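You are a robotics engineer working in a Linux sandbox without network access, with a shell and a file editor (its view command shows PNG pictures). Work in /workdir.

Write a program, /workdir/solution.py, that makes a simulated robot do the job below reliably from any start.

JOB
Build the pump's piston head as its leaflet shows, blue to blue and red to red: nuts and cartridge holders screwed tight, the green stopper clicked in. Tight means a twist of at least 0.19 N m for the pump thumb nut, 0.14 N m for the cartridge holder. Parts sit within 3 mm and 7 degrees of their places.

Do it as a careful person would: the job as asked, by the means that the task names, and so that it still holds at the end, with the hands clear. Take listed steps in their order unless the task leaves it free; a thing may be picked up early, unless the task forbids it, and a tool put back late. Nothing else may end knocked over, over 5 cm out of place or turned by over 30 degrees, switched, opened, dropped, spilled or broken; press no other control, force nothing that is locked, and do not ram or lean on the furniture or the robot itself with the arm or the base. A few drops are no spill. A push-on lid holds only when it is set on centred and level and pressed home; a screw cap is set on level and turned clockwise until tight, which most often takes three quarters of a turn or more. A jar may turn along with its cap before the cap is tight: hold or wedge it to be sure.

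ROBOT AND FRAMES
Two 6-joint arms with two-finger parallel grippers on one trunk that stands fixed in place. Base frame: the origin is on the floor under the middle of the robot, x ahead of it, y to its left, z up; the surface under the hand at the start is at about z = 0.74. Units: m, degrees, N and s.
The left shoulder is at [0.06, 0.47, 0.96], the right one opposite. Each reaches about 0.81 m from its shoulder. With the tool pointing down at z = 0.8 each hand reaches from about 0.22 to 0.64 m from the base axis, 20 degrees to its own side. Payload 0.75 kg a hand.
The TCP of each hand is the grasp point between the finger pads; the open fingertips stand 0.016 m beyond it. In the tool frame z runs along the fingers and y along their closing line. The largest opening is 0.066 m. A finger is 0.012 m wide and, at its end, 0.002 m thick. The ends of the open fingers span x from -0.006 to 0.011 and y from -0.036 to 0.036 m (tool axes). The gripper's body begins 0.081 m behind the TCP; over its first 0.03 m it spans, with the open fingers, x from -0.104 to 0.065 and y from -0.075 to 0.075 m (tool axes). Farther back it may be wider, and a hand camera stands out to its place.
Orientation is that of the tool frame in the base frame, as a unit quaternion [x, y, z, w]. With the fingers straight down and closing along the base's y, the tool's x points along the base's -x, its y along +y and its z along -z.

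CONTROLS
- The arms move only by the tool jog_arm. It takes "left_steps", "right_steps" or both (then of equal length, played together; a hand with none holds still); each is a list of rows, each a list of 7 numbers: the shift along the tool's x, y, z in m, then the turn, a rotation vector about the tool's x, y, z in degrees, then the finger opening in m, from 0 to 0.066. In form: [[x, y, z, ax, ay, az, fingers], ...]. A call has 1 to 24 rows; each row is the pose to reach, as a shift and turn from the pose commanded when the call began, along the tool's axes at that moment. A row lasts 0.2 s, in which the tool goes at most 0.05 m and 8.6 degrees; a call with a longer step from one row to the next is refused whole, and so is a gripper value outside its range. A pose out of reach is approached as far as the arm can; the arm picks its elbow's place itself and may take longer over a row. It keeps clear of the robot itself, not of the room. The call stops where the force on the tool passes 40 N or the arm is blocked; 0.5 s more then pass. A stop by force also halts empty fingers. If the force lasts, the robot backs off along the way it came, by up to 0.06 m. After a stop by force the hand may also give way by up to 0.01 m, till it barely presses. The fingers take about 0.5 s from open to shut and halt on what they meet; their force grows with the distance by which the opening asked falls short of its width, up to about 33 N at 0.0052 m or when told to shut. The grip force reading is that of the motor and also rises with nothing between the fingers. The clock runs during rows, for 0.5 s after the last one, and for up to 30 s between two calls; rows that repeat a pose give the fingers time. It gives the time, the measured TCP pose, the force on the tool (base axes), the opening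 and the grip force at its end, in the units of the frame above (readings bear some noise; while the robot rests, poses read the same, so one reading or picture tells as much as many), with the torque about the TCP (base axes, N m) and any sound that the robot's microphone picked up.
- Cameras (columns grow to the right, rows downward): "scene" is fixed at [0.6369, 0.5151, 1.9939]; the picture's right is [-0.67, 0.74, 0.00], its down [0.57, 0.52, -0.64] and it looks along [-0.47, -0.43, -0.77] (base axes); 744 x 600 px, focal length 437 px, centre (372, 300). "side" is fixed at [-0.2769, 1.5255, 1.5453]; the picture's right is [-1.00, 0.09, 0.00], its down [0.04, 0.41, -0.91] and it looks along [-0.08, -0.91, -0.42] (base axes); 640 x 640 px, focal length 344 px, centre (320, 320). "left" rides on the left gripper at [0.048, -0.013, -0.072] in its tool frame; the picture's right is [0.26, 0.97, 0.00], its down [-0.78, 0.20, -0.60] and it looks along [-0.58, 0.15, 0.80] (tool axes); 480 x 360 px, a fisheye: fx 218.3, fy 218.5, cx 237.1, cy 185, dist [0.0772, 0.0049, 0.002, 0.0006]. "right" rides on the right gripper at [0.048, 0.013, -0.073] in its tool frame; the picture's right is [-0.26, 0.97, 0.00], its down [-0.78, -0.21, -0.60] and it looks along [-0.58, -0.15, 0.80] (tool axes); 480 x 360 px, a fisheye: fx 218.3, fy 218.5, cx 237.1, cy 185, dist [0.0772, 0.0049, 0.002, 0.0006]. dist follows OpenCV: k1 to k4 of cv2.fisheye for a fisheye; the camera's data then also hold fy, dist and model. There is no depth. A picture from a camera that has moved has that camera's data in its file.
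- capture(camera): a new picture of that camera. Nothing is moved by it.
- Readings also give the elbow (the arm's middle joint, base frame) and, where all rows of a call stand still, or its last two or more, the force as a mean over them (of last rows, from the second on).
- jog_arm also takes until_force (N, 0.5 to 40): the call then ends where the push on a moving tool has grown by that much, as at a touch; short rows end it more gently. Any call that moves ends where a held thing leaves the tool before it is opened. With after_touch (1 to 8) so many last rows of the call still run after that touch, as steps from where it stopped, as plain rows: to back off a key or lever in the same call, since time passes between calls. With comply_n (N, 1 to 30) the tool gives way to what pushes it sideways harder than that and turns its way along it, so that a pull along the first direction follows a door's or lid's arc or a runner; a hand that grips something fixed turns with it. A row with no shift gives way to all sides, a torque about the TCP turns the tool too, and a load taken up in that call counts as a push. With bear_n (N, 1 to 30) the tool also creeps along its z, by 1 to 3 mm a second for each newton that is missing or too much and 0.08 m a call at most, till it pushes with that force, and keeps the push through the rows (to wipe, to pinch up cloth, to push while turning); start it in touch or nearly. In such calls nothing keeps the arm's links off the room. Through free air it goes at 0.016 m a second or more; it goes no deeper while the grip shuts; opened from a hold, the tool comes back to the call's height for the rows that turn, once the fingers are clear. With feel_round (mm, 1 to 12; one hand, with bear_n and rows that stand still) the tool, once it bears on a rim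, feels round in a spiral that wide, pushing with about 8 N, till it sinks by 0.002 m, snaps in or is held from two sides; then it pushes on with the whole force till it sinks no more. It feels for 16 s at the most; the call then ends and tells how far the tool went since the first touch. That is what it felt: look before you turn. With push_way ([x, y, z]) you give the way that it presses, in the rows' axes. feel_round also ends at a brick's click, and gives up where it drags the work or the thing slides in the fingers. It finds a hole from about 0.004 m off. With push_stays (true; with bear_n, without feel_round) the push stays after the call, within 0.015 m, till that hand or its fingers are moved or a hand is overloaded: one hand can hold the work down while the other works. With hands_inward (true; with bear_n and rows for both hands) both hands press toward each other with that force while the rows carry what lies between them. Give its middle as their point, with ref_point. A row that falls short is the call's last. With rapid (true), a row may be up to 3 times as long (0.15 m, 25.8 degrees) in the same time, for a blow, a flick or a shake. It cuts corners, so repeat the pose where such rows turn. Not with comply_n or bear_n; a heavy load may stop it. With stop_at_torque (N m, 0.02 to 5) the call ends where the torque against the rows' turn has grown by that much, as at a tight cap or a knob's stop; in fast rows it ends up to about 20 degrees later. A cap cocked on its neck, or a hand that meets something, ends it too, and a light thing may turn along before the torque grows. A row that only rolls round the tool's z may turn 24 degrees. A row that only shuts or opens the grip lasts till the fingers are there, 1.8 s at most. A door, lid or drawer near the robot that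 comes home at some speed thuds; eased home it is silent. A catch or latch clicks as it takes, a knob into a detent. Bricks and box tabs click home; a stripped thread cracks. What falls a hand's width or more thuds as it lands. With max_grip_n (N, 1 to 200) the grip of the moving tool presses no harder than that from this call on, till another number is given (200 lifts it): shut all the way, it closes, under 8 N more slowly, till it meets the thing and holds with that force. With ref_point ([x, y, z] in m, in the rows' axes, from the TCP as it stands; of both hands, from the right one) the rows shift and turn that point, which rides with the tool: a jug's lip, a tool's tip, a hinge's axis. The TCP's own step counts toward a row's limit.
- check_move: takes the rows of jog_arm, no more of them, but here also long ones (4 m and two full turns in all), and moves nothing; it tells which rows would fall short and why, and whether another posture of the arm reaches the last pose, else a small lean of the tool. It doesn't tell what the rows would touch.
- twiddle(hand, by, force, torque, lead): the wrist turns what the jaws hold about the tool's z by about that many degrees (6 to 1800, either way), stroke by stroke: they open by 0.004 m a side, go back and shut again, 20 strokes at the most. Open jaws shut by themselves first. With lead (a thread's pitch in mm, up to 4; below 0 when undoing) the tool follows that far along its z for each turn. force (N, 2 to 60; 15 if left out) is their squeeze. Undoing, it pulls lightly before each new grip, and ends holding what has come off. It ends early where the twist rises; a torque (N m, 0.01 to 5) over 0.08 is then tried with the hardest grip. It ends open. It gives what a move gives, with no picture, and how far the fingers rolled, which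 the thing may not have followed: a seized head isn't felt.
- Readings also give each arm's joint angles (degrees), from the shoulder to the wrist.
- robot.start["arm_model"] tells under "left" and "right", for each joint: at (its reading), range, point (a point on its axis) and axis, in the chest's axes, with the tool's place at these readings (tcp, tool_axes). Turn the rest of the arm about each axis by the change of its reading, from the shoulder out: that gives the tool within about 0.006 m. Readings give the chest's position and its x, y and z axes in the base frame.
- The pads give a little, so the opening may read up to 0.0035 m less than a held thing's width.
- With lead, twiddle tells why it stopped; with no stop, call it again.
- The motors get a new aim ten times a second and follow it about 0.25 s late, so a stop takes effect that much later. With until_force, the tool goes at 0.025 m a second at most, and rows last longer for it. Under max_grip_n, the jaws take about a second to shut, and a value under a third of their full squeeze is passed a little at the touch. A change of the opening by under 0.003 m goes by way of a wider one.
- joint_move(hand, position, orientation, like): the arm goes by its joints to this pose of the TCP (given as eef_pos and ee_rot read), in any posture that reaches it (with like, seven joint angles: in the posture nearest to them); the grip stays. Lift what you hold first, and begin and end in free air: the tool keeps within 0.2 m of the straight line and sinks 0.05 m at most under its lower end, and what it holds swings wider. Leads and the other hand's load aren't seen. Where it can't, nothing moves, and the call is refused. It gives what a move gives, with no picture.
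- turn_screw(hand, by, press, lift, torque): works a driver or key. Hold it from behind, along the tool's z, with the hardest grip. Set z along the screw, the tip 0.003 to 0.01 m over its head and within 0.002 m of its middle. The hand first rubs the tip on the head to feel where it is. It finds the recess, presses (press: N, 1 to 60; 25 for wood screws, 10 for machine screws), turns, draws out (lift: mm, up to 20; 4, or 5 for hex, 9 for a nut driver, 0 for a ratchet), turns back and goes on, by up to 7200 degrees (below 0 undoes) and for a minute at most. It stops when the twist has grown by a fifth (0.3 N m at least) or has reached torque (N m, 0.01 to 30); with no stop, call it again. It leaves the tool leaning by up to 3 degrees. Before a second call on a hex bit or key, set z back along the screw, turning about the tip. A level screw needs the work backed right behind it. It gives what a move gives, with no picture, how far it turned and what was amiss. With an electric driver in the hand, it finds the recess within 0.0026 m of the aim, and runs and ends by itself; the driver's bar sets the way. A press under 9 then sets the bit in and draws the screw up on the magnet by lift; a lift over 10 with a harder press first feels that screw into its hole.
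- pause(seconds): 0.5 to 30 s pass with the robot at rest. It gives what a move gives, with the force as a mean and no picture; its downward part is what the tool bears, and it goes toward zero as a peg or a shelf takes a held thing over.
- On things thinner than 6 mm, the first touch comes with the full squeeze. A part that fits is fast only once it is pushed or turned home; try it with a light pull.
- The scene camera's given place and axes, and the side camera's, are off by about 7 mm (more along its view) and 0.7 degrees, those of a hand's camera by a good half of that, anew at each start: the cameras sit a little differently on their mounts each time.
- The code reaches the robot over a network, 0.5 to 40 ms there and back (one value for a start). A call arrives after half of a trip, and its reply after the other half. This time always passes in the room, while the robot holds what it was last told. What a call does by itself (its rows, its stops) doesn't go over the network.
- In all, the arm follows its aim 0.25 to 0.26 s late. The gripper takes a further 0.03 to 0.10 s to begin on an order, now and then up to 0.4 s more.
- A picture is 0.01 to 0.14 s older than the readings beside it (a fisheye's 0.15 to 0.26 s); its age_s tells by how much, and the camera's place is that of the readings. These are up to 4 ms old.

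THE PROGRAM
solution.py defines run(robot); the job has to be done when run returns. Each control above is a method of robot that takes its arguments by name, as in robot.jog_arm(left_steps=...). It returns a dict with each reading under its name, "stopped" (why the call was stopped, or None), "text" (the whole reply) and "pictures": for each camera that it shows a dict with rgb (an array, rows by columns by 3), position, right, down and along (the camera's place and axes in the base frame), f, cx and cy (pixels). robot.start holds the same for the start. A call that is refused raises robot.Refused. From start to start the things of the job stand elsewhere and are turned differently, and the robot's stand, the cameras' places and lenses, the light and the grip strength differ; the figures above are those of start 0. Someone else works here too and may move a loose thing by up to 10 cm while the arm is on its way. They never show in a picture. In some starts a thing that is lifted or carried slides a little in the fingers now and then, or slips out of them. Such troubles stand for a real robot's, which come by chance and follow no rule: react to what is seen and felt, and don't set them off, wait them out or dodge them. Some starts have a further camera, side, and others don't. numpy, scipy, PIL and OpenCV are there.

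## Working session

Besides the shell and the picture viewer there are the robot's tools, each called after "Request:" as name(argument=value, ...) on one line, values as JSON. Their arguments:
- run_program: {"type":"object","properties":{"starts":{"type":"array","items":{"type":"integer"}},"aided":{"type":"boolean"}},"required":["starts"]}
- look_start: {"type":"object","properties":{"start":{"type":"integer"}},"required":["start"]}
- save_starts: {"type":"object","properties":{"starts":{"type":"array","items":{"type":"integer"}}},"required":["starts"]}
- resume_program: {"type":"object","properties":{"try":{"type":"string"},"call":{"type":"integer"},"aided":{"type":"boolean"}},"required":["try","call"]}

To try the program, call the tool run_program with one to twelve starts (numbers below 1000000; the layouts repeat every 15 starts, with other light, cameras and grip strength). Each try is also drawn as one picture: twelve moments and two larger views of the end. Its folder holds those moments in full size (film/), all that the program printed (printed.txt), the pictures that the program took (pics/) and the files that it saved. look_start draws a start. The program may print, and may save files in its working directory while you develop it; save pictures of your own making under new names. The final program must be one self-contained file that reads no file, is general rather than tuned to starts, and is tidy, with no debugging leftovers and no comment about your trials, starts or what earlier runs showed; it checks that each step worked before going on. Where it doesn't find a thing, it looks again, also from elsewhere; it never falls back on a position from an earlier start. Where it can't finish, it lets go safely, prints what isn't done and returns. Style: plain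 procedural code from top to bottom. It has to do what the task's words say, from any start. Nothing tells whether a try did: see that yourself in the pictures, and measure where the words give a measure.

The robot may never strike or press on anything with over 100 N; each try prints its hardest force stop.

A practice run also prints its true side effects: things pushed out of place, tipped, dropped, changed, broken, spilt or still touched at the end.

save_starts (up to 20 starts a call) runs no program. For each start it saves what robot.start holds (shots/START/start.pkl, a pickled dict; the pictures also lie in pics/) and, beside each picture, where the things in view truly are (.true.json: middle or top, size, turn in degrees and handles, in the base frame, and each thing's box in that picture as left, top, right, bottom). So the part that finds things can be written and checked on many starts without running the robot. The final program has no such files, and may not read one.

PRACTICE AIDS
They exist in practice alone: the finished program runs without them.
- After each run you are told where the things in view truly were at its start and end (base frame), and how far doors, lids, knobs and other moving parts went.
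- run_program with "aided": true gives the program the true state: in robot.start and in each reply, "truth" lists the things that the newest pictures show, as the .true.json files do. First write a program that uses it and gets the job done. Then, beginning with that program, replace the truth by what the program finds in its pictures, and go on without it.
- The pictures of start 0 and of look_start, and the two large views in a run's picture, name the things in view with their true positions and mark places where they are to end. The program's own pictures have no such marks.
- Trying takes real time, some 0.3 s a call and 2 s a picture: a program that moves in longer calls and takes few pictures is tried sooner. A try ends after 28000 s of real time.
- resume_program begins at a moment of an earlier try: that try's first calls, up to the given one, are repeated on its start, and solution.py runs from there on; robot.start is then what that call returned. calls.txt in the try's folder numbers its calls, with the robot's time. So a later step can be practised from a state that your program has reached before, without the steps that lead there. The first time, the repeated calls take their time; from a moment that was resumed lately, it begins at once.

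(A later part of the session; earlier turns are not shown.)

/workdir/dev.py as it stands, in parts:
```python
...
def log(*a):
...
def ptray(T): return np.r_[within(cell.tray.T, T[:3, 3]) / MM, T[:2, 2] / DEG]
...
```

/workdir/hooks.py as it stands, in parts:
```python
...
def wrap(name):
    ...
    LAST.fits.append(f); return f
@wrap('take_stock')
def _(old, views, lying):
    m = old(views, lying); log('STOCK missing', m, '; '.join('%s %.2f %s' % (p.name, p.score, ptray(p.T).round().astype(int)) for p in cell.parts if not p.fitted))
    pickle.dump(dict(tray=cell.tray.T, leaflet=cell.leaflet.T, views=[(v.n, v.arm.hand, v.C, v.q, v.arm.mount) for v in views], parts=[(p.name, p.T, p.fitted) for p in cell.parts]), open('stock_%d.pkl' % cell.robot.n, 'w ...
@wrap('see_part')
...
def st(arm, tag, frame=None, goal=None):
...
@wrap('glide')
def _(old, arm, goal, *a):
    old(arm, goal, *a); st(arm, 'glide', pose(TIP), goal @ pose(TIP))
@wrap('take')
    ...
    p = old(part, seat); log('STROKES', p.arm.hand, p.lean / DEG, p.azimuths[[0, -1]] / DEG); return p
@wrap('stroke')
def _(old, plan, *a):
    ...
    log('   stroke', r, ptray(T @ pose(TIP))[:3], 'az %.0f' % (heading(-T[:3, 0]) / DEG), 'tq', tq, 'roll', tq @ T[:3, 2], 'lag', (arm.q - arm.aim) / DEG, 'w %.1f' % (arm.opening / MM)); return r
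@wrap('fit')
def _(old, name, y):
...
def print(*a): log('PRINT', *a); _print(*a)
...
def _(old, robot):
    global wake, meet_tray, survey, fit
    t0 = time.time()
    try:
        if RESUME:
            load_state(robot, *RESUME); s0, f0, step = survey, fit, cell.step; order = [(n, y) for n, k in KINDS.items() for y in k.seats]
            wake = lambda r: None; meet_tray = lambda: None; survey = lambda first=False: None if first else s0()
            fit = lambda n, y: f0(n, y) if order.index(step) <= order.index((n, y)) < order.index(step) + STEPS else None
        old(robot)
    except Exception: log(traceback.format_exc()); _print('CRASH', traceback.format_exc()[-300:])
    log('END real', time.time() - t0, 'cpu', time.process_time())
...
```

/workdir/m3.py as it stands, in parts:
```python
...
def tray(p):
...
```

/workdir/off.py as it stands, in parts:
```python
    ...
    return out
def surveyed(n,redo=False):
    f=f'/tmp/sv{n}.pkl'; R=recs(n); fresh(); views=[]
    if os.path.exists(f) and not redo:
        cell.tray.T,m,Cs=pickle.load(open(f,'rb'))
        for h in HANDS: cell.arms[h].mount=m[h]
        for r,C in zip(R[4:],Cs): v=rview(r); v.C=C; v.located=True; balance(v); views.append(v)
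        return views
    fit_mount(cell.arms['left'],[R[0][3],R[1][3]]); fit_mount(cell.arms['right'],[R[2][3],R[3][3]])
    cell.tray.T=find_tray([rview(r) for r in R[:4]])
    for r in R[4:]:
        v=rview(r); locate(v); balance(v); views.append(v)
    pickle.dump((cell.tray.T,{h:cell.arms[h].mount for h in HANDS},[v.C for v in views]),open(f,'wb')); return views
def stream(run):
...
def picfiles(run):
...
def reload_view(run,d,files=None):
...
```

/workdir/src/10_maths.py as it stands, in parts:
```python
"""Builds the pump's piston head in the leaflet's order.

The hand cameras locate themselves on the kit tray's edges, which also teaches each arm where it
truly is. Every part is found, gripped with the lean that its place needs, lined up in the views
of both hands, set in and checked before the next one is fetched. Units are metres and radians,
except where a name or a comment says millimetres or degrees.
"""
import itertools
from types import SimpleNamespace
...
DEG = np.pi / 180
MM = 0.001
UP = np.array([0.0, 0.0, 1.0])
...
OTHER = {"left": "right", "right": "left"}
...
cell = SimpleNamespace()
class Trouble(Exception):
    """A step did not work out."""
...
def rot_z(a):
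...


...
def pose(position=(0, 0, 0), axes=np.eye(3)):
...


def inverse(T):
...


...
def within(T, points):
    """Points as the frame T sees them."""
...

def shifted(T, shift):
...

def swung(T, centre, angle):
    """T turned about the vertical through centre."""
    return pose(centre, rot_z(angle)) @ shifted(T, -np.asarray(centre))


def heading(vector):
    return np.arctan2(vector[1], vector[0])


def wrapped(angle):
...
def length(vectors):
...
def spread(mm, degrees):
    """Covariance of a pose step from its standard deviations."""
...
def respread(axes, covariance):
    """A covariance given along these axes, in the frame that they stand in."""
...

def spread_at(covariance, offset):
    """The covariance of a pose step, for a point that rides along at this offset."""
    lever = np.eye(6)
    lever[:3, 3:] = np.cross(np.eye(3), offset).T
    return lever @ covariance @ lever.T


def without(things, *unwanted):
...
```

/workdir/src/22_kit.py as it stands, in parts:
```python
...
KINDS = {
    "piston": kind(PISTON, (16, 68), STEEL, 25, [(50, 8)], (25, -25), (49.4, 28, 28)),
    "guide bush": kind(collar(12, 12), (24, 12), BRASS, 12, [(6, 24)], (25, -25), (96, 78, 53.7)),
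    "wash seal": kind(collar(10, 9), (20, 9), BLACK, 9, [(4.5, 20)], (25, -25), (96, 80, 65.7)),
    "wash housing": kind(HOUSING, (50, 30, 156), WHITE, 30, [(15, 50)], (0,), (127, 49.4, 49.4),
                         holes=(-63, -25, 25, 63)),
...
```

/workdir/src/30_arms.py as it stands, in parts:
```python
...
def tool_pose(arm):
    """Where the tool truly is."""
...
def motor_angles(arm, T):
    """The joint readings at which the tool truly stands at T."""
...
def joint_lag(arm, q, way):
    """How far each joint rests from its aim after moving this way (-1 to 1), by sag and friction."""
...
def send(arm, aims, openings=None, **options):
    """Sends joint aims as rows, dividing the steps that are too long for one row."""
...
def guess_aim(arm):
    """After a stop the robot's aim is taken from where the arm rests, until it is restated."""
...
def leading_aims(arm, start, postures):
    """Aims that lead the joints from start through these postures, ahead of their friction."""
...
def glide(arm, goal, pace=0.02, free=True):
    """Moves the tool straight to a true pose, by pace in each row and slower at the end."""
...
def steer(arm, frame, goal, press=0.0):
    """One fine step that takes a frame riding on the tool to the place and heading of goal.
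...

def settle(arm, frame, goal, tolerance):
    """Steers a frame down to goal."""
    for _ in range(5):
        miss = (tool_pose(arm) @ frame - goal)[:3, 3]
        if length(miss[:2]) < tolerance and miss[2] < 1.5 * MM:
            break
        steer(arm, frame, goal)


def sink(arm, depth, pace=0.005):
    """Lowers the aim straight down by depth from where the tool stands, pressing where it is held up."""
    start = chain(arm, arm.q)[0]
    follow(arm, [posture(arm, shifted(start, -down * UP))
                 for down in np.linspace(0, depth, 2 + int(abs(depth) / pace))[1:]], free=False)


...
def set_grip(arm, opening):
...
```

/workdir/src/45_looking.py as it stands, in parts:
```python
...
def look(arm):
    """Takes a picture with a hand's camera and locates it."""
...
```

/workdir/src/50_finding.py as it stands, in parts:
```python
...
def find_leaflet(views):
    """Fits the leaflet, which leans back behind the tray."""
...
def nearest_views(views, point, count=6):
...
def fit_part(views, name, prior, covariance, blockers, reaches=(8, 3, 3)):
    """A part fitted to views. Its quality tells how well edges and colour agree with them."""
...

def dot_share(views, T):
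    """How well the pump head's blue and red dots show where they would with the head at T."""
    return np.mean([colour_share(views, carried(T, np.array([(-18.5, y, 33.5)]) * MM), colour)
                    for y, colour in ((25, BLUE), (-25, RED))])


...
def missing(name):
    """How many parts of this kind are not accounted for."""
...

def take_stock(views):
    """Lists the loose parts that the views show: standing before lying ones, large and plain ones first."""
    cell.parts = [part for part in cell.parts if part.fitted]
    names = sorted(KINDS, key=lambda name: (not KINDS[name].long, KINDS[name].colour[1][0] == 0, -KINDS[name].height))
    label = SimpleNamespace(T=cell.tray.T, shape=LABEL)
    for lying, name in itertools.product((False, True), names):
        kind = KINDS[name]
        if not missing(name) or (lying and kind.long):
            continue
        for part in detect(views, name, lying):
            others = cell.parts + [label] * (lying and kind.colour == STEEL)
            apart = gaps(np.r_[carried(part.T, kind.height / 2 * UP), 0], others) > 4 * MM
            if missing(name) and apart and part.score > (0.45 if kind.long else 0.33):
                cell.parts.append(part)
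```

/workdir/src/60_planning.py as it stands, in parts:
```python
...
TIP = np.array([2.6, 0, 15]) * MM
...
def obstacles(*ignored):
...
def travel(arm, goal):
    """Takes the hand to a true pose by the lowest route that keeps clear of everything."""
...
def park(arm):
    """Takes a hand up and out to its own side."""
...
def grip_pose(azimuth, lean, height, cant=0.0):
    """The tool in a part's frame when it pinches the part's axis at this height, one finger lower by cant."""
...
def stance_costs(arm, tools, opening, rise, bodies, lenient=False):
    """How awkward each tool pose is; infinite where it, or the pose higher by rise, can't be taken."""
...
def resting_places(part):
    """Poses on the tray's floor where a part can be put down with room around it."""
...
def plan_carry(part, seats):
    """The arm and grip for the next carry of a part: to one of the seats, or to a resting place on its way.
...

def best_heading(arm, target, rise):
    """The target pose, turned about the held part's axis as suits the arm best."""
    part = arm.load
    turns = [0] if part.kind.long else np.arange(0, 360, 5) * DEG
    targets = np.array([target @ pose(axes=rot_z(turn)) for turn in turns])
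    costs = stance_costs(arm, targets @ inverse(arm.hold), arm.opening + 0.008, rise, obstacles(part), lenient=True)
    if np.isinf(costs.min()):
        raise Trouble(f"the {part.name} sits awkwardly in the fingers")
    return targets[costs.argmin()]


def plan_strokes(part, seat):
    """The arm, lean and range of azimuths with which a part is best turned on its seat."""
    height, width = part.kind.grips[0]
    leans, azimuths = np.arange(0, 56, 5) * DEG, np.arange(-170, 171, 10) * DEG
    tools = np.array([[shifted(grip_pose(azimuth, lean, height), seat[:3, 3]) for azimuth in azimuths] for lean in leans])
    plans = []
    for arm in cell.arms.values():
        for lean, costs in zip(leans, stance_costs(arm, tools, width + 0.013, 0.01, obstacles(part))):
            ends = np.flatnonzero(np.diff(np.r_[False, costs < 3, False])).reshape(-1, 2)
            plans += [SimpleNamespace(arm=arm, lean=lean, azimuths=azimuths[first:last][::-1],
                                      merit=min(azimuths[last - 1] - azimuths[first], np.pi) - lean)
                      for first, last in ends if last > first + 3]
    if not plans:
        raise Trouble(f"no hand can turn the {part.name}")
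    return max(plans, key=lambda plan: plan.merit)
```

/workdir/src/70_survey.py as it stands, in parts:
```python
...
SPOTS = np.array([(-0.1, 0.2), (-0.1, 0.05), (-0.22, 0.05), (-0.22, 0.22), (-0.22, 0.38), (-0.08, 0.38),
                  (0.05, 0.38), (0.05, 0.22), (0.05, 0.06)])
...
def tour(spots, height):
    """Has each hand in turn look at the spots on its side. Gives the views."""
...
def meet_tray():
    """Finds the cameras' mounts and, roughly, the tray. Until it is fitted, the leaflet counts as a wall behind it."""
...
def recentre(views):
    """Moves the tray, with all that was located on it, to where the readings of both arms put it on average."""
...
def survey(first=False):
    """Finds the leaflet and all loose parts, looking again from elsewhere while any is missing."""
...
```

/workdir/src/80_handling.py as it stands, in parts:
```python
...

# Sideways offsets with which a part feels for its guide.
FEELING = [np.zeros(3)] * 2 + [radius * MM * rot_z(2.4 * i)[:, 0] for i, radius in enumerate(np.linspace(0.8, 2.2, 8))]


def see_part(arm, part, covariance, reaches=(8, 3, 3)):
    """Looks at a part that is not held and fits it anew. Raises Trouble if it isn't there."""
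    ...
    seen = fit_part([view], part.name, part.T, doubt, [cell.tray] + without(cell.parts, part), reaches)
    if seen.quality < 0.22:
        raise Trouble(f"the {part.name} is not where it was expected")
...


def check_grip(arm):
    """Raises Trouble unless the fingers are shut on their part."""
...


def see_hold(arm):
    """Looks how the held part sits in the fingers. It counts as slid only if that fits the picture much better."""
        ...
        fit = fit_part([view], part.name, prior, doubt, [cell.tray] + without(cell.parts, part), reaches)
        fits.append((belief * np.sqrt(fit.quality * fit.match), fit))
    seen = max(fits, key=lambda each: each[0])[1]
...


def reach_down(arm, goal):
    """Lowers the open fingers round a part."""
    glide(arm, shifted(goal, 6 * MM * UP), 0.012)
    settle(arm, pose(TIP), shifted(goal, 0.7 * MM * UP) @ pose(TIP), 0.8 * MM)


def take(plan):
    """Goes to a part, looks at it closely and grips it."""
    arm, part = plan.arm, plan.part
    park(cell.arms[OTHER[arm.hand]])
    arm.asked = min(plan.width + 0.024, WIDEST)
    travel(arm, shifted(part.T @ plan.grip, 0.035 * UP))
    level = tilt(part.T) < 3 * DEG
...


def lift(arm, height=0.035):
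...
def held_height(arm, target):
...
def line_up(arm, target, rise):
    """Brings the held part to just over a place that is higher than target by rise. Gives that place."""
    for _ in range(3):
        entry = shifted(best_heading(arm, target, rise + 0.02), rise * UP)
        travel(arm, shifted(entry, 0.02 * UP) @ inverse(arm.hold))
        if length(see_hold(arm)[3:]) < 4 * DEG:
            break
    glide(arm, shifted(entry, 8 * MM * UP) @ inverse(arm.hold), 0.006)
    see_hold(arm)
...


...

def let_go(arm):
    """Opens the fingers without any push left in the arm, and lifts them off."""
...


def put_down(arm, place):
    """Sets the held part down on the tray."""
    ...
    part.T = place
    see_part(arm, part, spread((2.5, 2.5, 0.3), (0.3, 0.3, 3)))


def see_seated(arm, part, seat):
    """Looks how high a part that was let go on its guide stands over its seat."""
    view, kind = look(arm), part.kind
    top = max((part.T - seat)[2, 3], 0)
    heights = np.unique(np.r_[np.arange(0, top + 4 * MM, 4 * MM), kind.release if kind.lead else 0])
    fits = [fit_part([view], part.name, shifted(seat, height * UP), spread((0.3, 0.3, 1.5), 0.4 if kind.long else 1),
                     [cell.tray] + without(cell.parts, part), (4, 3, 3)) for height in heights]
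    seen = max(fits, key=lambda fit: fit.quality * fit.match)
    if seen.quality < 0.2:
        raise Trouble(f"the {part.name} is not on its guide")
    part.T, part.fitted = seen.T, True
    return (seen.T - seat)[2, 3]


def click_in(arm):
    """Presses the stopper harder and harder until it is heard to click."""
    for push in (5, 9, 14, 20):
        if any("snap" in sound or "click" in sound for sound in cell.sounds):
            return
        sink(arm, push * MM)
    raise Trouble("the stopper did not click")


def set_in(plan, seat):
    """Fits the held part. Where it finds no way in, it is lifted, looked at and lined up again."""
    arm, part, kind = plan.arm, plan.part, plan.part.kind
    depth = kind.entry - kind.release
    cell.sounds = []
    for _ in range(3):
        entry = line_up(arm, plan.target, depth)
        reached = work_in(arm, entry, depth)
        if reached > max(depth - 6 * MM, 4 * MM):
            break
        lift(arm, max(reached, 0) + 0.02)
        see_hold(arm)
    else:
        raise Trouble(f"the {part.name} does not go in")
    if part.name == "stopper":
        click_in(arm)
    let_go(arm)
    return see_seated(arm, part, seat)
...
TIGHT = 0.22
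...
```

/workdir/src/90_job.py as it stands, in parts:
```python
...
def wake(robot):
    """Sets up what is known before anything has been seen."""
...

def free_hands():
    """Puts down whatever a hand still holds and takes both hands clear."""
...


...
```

```bash
cd /workdir; python3 - <<'E'
def sub(f,a,b):
    s=open(f).read(); assert s.count(a)==1,(f,a,s.count(a)); open(f,'w').write(s.replace(a,b))
def cut(f,a,b,new):
    s=open(f).read(); i=s.index(a); j=s.index(b,i) if b else len(s); open(f,'w').write(s[:i]+new+s[j:])
f='src/10_maths.py'
cut(f,'"""Builds','import itertools','''"""Builds the pump's piston head in the leaflet's order.

The hand cameras locate themselves on the kit tray's edges, which also teaches each arm where it
truly is. Every part is found, gripped with the lean that its place needs, looked at in the fingers,
set in and checked before the next one is fetched. Units are metres and radians, except where a
name or a comment says millimetres or degrees.
"""
''')
cut(f,'def swung','def heading','')
sub(f,'\n\n\n\ndef spread_at','\n\n\ndef spread_at')
f='src/30_arms.py'
cut(f,'def settle','def sink','''def settle(arm, frame, goal, tolerance):
    """Steers a frame over goal, for as long as it is off and has not sunk too low."""
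    for _ in range(3):
        miss = (tool_pose(arm) @ frame - goal)[:3, 3]
        if (length(miss[:2]) < tolerance and miss[2] < 2.5 * MM) or miss[2] < -0.5 * MM:
            break
        steer(arm, frame, goal)


''')
f='src/50_finding.py'
sub(f,'''def dot_share(''','''def fit_seated(views, name, seat, highest, blockers):
    """A part fitted on its guide, anywhere from its seat up to this height over it."""
    doubt = spread((0.3, 0.3, 1.5), 0.4 if KINDS[name].long else 1)
    return max((fit_part(views, name, shifted(seat, height * UP), doubt, blockers, (4, 3, 3))
                for height in np.arange(0, max(highest, 0) + 4 * MM, 3 * MM)), key=lambda fit: fit.quality)


def dot_share(''')
f='src/70_survey.py'
cut(f,'def survey',None,'''def survey(name=None, seat=None):
    """Finds all loose parts, looking again from elsewhere while any is missing.

    The first survey also finds the leaflet. A later one gives the named part if that sits over its seat.
    """
    views, seated = [], None
    for shift, height in (((0, 0), 0.18), ((0.06, 0.08), 0.14)):
        views += tour(SPOTS + shift, height)
        if not name:
            recentre(views)
            leaflet = find_leaflet(views)
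            if leaflet.match > 0.5:
                cell.leaflet = leaflet
        elif not seated:
            seen = fit_seated(nearest_views(views, seat[:3, 3]), name, seat, KINDS[name].release + 6 * MM,
                              [cell.tray] + [part for part in cell.parts if part.fitted])
            if seen.quality > 0.38:
                seated, seen.fitted = seen, True
                cell.parts.append(seated)
        take_stock(views)
        if not any(map(missing, KINDS)):
            break
    return seated
''')
f='src/80_handling.py'
cut(f,'# Sideways offsets','def see_part','''# Sideways offsets with which a part feels for its guide.
FEELING = [np.zeros(3)] * 2 + [radius * MM * rot_z(2.4 * i)[:, 0] for i, radius in enumerate(np.linspace(1.2, 2.8, 7))]


''')
sub(f,'seen.quality < 0.22','seen.quality < 0.35')
cut(f,'def check_grip','def see_hold','''def gripping(arm):
    """Tells whether the fingers are shut on something as wide as their part."""
    return -5 * MM < arm.opening - arm.width < 2.5 * MM


def check_grip(arm):
    if not gripping(arm):
        raise Trouble(f"the {arm.hand} hand doesn't hold the {arm.load.name}")


def clicked():
    return any("snap" in sound or "click" in sound for sound in cell.sounds)


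''')
sub(f,'belief * np.sqrt(fit.quality * fit.match)','belief * fit.quality')
cut(f,'def reach_down','def take','''def reach_down(arm, goal):
    """Lowers the open fingers round a part."""
    glide(arm, shifted(goal, 1.5 * MM * UP), 0.012)
    settle(arm, pose(TIP), goal @ pose(TIP), 1.5 * MM)


''')
sub(f,'''    arm, part = plan.arm, plan.part
    park(''','''    arm, part = plan.arm, plan.part
    if np.isinf(plan.cost):
        raise Trouble(f"no hand can get the {part.name} to its place")
    park(''')
cut(f,'    glide(arm, shifted(entry, 8 * MM','def let_go','''    glide(arm, shifted(entry, 6 * MM * UP) @ inverse(arm.hold), 0.006)
    see_hold(arm)
    settle(arm, arm.hold, shifted(entry, 3.5 * MM * UP), 0.7 * MM)
    return entry


def work_in(arm, entry, depth):
    """Lowers the held part along its guide with a light push. Gives how far below entry it got.

    Where it is held up, it is raised a little and set down again, farther off each time.
    """
    for attempt, offset in enumerate(FEELING):
        place, stalls = shifted(entry, offset), 0
        if attempt:
            hover = shifted(place, (held_height(arm, entry) + 3 * MM) * UP)
            glide(arm, shifted(hover, 2 * MM * UP) @ inverse(arm.hold), free=False)
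            settle(arm, arm.hold, hover, 0.9 * MM)
        reached = -held_height(arm, entry)
        while stalls < 2:
            if reached > 4.5 * MM and not stalls:
                sink(arm, min(depth - reached + 3 * MM, 6 * MM + reached / 3))
            else:
                steer(arm, arm.hold, place, press=5 * MM)
            check_grip(arm)
            before, reached = reached, -held_height(arm, entry)
            if reached > depth - 1.5 * MM or clicked():
                return reached
            stalls = 0 if reached > before + 1.2 * MM else stalls + 1
        if attempt and reached > depth - 2.5 * MM:
            break
    return reached


''')
sub(f,"see_part(arm, part, spread((2.5, 2.5, 0.3), (0.3, 0.3, 3)))","see_part(arm, part, respread(place[:3, :3], spread(2.5, (1, 1, 2))))")
cut(f,'def see_seated',None,'''def see_seated(arm, part, seat):
    """Looks how a part that was let go stands on its guide."""
    view = look(arm)
    seen = fit_seated([view], part.name, seat, (part.T - seat)[2, 3], [cell.tray] + without(cell.parts, part))
    if seen.quality < 0.33:
        raise Trouble(f"the {part.name} is not on its guide")
    part.T, part.fitted = seen.T, True


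def press_down(arm, seat):
    """Presses the held part harder and harder, until it is on its seat or, if it is the stopper, clicks."""
    for push in (5, 9, 14, 20):
        if clicked() or (arm.load.name != "stopper" and held_height(arm, seat) < MM):
            return
        sink(arm, push * MM)


def set_in(arm, target):
    """Sets the held part on its guide. Where it finds no way in, it is lifted, looked at and lined up again."""
    part, kind = arm.load, arm.load.kind
    depth, seat = kind.entry - kind.release, shifted(target, -kind.release * UP)
    cell.sounds = []
    for _ in range(3):
        reached = work_in(arm, line_up(arm, target, depth), depth)
        if reached > max(depth - 6 * MM, 4.5 * MM) or clicked():
            break
        lift(arm, max(reached, 0) + 0.02)
        see_hold(arm)
    else:
        raise Trouble(f"the {part.name} does not go in")
    if part.name == "stopper":
        press_down(arm, seat)
    let_go(arm)
    see_seated(arm, part, seat)


def push_home(part, seat):
    """Grips a part again and presses it down, if it hangs on its guide or, being the stopper, has not clicked."""
    for _ in range(3):
        if (part.T - seat)[2, 3] < 2.2 * MM and (part.name != "stopper" or clicked()):
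            return
        plan = plan_carry(part, [seat])
        take(plan)
        press_down(plan.arm, seat)
        let_go(plan.arm)
        see_seated(plan.arm, part, seat)
    raise Trouble(f"the {part.name} does not go home")
''')
open('src/85_screwing.py','w').write('''
# ---------------------------------------------------------------- screwing

def swing(plan, centre, end, pace):
    """Aims that swing the hand to this azimuth, pace by pace, with its fingertips at centre."""
    arm = plan.arm
    start = wrapped(heading(tool_pose(arm)[:3, 1]) - np.pi / 2)
    azimuths = np.linspace(start, end, 2 + int(abs(end - start) / pace))[1:]
    return leading_aims(arm, arm.q, [motor_angles(arm, shifted(grip_pose(azimuth, plan.lean, 0), centre))
                                     for azimuth in azimuths])


def twist(arm, centre):
    """The torque that a hand reads about the vertical through centre, the joints' friction included."""
    force, torque = cell.reply[arm.hand + "_contact_force"], cell.reply[arm.hand + "_ft_torque"]
    return torque[2] + np.cross(tool_pose(arm)[:3, 3] - centre, force)[2]


def regrip(plan, centre):
    """Opens the fingers, swings them back round their part and shuts them on it."""
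    arm = plan.arm
    arm.way = np.zeros(6)
    rest = arm.q - joint_lag(arm, arm.q, arm.way)
    back = swing(plan, centre + MM * UP, plan.azimuths[0], 20 * DEG)
    send(arm, [rest] * 2 + back + back[-1:] * 2, [arm.width + 0.012] * (len(back) + 3) + [arm.width - 0.01], rapid=True)
    check_grip(arm)


def quick_stroke(plan, centre):
    """Turns the gripped part clockwise in one go. Tells whether a growing twist stopped it."""
    forth = swing(plan, centre, plan.azimuths[-1], 20 * DEG)
    try:
        send(plan.arm, forth + forth[-1:], rapid=True, stop_at_torque=plan.arm.load.kind.tight)
    except Trouble:
        if "torque" not in str(cell.reply["stopped"]):
            raise
        return True
    return False


def slow_stroke(plan, centre, goal):
    """Turns the gripped part clockwise in small steps. Tells whether the twist at rest reached goal."""
    twists = [0]
    for aim in swing(plan, centre, plan.azimuths[-1], 4 * DEG):
        send(plan.arm, [aim])
        check_grip(plan.arm)
        twists.append(twist(plan.arm, centre))
        if np.mean(twists[-2:]) > goal:
            return True
    return False


def screw_down(part, seat):
    """Runs a part down its thread with quick strokes, then tightens it slowly, with a margin over the friction."""
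    plan = plan_strokes(part, seat)
    arm, kind, (height, width) = plan.arm, part.kind, part.kind.grips[0]
    advance = kind.lead * (plan.azimuths[0] - plan.azimuths[-1]) / (2 * np.pi)
    middle = shifted(grip_pose(plan.azimuths.mean(), plan.lean, height), seat[:3, 3])
    park(cell.arms[OTHER[arm.hand]])
    idle_twists, snug, tight = [0.1], False, False
    for _ in range(10):
        arm.asked, arm.width = width + 0.016, width
        travel(arm, shifted(middle, 0.04 * UP))
        see_seated(arm, part, seat)
        gap = max((part.T - seat)[2, 3], 0)
        if tight and gap < 2 * MM:
            return
        reach_down(arm, shifted(middle, gap * UP))
        arm.load, arm.hold = part, inverse(tool_pose(arm)) @ part.T
        for count in range(int((gap + 1.5 * MM) / advance)):
            centre = seat[:3, 3] + (height + max(gap - count * advance, 0)) * UP
            regrip(plan, centre)
            if snug:
                snug = tight = slow_stroke(plan, centre, np.median(idle_twists) + 1.4 * kind.tight)
            else:
                snug = quick_stroke(plan, centre)
            if snug:
                break
            idle_twists.append(np.clip(twist(arm, centre), 0.06, 0.2))
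        arm.load = None
        set_grip(arm, width + 0.012)
        if not arm.aim_known:
            guess_aim(arm)
        lift(arm, 0.03)
    raise Trouble(f"the {part.name} does not get tight")
''')
f='src/90_job.py'
cut(f,'def free_hands',None,'''def put_aside(arm):
    """Puts the held part down on the nearest free place that the arm can get it to."""
    part = arm.load
    part.T = tool_pose(arm) @ arm.hold
    over_block = length(within(cell.tray.T, part.T[:3, 3])[:2]) < 0.07
    lift(arm, 0.02 + over_block * part.kind.entry)
    for place in sorted(resting_places(part), key=lambda T: length((T - part.T)[:3, 3])):
        if np.isfinite(heading_costs(arm, place, 0.02)[1].min()):
            put_down(arm, place)
            return
    raise Trouble(f"there is no place for the {part.name}")


def free_hands():
    """Puts down whatever a hand still holds and takes both hands clear."""
    for arm in cell.arms.values():
        if arm.load and not arm.load.fitted and gripping(arm):
            put_aside(arm)
        elif not arm.parked:
            arm.load = None
            set_grip(arm, arm.opening + 0.01)
            lift(arm)
        park(arm)


def bring(name, seat):
    """Sets a loose part of this kind on its guide, by way of resting places if need be. Gives the part."""
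    seats = [seat, seat @ pose(axes=rot_z(np.pi))] if name == "wash housing" else [seat]
    targets = [shifted(T, KINDS[name].release * UP) for T in seats]
    for _ in range(5):
        plans = [plan_carry(part, targets) for part in cell.parts if part.name == name and not part.fitted]
        if not plans:
            raise Trouble(f"no loose {name} is to be seen")
        plan = min(plans, key=lambda each: each.cost)
        take(plan)
        lift(plan.arm)
        if plan.direct:
            set_in(plan.arm, plan.target)
            return plan.part
        put_down(plan.arm, plan.target)
    raise Trouble(f"the {name} does not get to its place")


def fit(name, y):
    """Fits one part at this y on the block. After any trouble it goes on from what a new survey shows."""
    seat, part, trouble = cell.tray.T @ pose((0, y, KINDS[name].seat_z)), None, None
    for _ in range(6):
        try:
            if trouble:
                print(f"Looking again, as {trouble}.")
                free_hands()
                if part:
                    part.fitted = False
                part = survey(name, seat)
            part = part or bring(name, seat)
            if part.kind.lead:
                screw_down(part, seat)
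            else:
                push_home(part, seat)
            return
        except (Trouble, cell.robot.Refused) as error:
            trouble = error
    raise Trouble(trouble)


def run(robot):
    steps = [(name, y) for name, kind in KINDS.items() for y in kind.seats]
    wake(robot)
    try:
        meet_tray()
        survey()
        while steps:
            fit(*steps[0])
            steps.pop(0)
        print("The piston head is built.")
    except (Trouble, robot.Refused) as trouble:
        print(f"Gave up, as {trouble}. Not done: {', '.join(name for name, _ in steps)}.")
    for _ in range(3):
        try:
            free_hands()
            break
        except (Trouble, robot.Refused) as trouble:
            print(f"The hands are not clear yet, as {trouble}.")
''')
f='src/60_planning.py'
cut(f,'def best_heading','def plan_strokes','''def heading_costs(arm, target, rise):
    """The target pose, turned in all ways about the held part's axis, and how awkward each is for the arm."""
    part = arm.load
    turns = [0] if part.kind.long else np.arange(0, 360, 5) * DEG
    targets = np.array([target @ pose(axes=rot_z(turn)) for turn in turns])
    return targets, stance_costs(arm, targets @ inverse(arm.hold), arm.opening + 0.008, rise, obstacles(part), True)


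''')
sub('src/80_handling.py','''        entry = shifted(best_heading(arm, target, rise + 0.02), rise * UP)
''','''        targets, costs = heading_costs(arm, target, rise + 0.02)
        if np.isinf(costs.min()):
            raise Trouble(f"the {arm.load.name} sits awkwardly in the fingers")
        entry = shifted(targets[costs.argmin()], rise * UP)
''')
f='hooks.py'
cut(f,"@wrap('take_stock')","    pickle.dump(dict(tray","""@wrap('take_stock')
def _(old, views):
    m = old(views); log('STOCK missing', [k for k in KINDS if missing(k)], '; '.join('%s %.2f %s' % (p.name, p.score, ptray(p.T).round().astype(int)) for p in cell.parts if not p.fitted))
""")
sub(f,"""def _(old, arm, goal, *a):
    old(arm, goal, *a);""","""def _(old, arm, goal, *a, **k):
    old(arm, goal, *a, **k);""")
cut(f,"@wrap('stroke')","@wrap('fit')","""@wrap('twist')
def _(old, arm, centre):
    r = old(arm, centre); T = tool_pose(arm)
    log('   twist', r, 'tz', cell.reply[arm.hand + '_ft_torque'][2], ptray(T @ pose(TIP))[:3], 'az %.0f' % (heading(-T[:3, 0]) / DEG), 'w %.1f' % (arm.opening / MM)); return r
@wrap('quick_stroke')
def _(old, plan, centre):
    r = old(plan, centre)
    if r: log('  SNUG'); twist(plan.arm, centre)
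    return r
@wrap('slow_stroke')
def _(old, plan, centre, goal):
    n = cell.robot.n; r = old(plan, centre, goal); log('  TIGHT', r, 'goal', goal, 'steps', cell.robot.n - n); return r
@wrap('guess_aim')
def _(old, arm): old(arm); st(arm, 'guess', pose(TIP))
@wrap('fit_seated')
def _(old, views, *a):
    f = old(views, *a)
    if len(views) != 1: log('  GUIDE', f.name, len(views), f.match, f.quality, ptray(f.T))
    return f
""")
sub(f,"survey = lambda first=False: None if first else s0()","survey = lambda *a: s0(*a) if a else None")
E
python3 build.py dev.py hooks.py
cat > d3.py <<'E'
# false acceptance of see_part / guide check
from off import *
rng=np.random.default_rng(0); Tq=[];Fq=[];G=[];S=[]
for run in sys.argv[1:]:
    files=picfiles(run)
    for d in stream(run):
        if d['tag']=='hold': continue
        v=reload_view(run,d,files); k=KINDS[d['name']]
        if d['tag']=='see':
            cov=spread((2.5,2.5,.3),(.3,.3,2))+spread_at(v.spread,d['T'][:3,3]-v.C[:3,3])
            f0=fit_part([v],d['name'],d['prior'],cov,[cell.tray]+cell.parts); Tq.append((round(f0.quality,2),d['name'],run,d['nv']))
            for r in (8,12,18,30,50):
                f=fit_part([v],d['name'],shifted(d['T'],r*MM*rot_z(rng.uniform(0,7))[:,0]),cov,[cell.tray]+cell.parts)
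                if length((f.T-f0.T)[:3,3])>3*MM: Fq.append((round(f.quality,2),round(f.colouring,2),d['name'],r,round(length((f.T-f0.T)[:3,3])/MM)))
        else:
            y=within(cell.tray.T,d['T'][:3,3])[1]; seat=cell.tray.T@pose((0,min(k.seats,key=lambda s:abs(s-y)),k.seat_z))
            f=fit_seated([v],d['name'],seat,k.release,[cell.tray]+cell.parts); S.append((round(f.quality,2),d['name'],round((f.T-seat)[2,3]/MM,1)))
print(sorted(Tq)[:8]); print(sorted(Fq)[::-1][:14]); print(sorted(S))
E
python3 d3.py 014_start15 014_start23 014_start24 | sed 's/np.float64//g'
```

```text
1797 lines
[(np.float32(0.07), 'wash seal', '014_start24', 23), (np.float32(0.23), 'wash seal', '014_start23', 50), (np.float32(0.37), 'wash seal', '014_start24', 27), (np.float32(0.39), 'wash seal', '014_start24', 24), (np.float32(0.39), 'wash seal', '014_start24', 26), (np.float32(0.4), 'wash seal', '014_start24', 28), (np.float32(0.41), 'wash seal', '014_start24', 25), (np.float32(0.64), 'guide bush', '014_start24', 19)]
[(np.float32(0.71), np.float32(1.0), 'wash seal', 18, 18), (np.float32(0.51), np.float32(0.88), 'piston', 8, 9), (np.float32(0.5), np.float32(1.0), 'inlet cartridge', 12, 11), (np.float32(0.48), np.float32(0.88), 'piston', 12, 9), (np.float32(0.47), np.float32(0.5), 'wash seal', 50, 53), (np.float32(0.45), np.float32(0.5), 'wash seal', 50, 51), (np.float32(0.42), np.float32(0.81), 'pump head', 12, 12), (np.float32(0.38), np.float32(1.0), 'wash seal', 8, 4), (np.float32(0.37), np.float32(0.91), 'piston', 12, 12), (np.float32(0.36), np.float32(0.85), 'piston', 8, 8), (np.float32(0.34), np.float32(1.0), 'piston', 12, 14), (np.float32(0.34), np.float32(1.0), 'piston', 8, 8), (np.float32(0.34), np.float32(0.93), 'piston', 8, 8), (np.float32(0.34), np.float32(0.87), 'piston',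 8, 8)]
[(np.float32(0.6), 'wash seal', (-0.3)), (np.float32(0.63), 'inlet cartridge', (0.2)), (np.float32(0.64), 'wash seal', (0.6)), (np.float32(0.68), 'guide bush', (-0.0)), (np.float32(0.69), 'guide bush', (0.3)), (np.float32(0.69), 'piston', (-0.5)), (np.float32(0.71), 'guide bush', (0.4)), (np.float32(0.71), 'guide bush', (0.6)), (np.float32(0.71), 'piston seal', (0.1)), (np.float32(0.72), 'guide bush', (0.4)), (np.float32(0.72), 'piston', (-0.4)), (np.float32(0.73), 'piston', (-0.4)), (np.float32(0.73), 'piston', (0.4)), (np.float32(0.75), 'guide bush', (0.1)), (np.float32(0.75), 'piston', (-1.6)), (np.float32(0.75), 'piston seal', (0.2)), (np.float32(0.76), 'piston', (-1.1)), (np.float32(0.78), 'thumb nut', (7.0)), (np.float32(0.79), 'pump head', (0.2)), (np.float32(0.81), 'thumb nut', (0.1)), (np.float32(0.84), 'thumb nut', (-0.4)), (np.float32(0.84), 'thumb nut', (6.7)), (np.float32(0.87), 'thumb nut', (5.4)), (np.float32(0.87), 'thumb nut', (5.7)), (np.float32(0.95), 'wash housing', (-0.3))]
```

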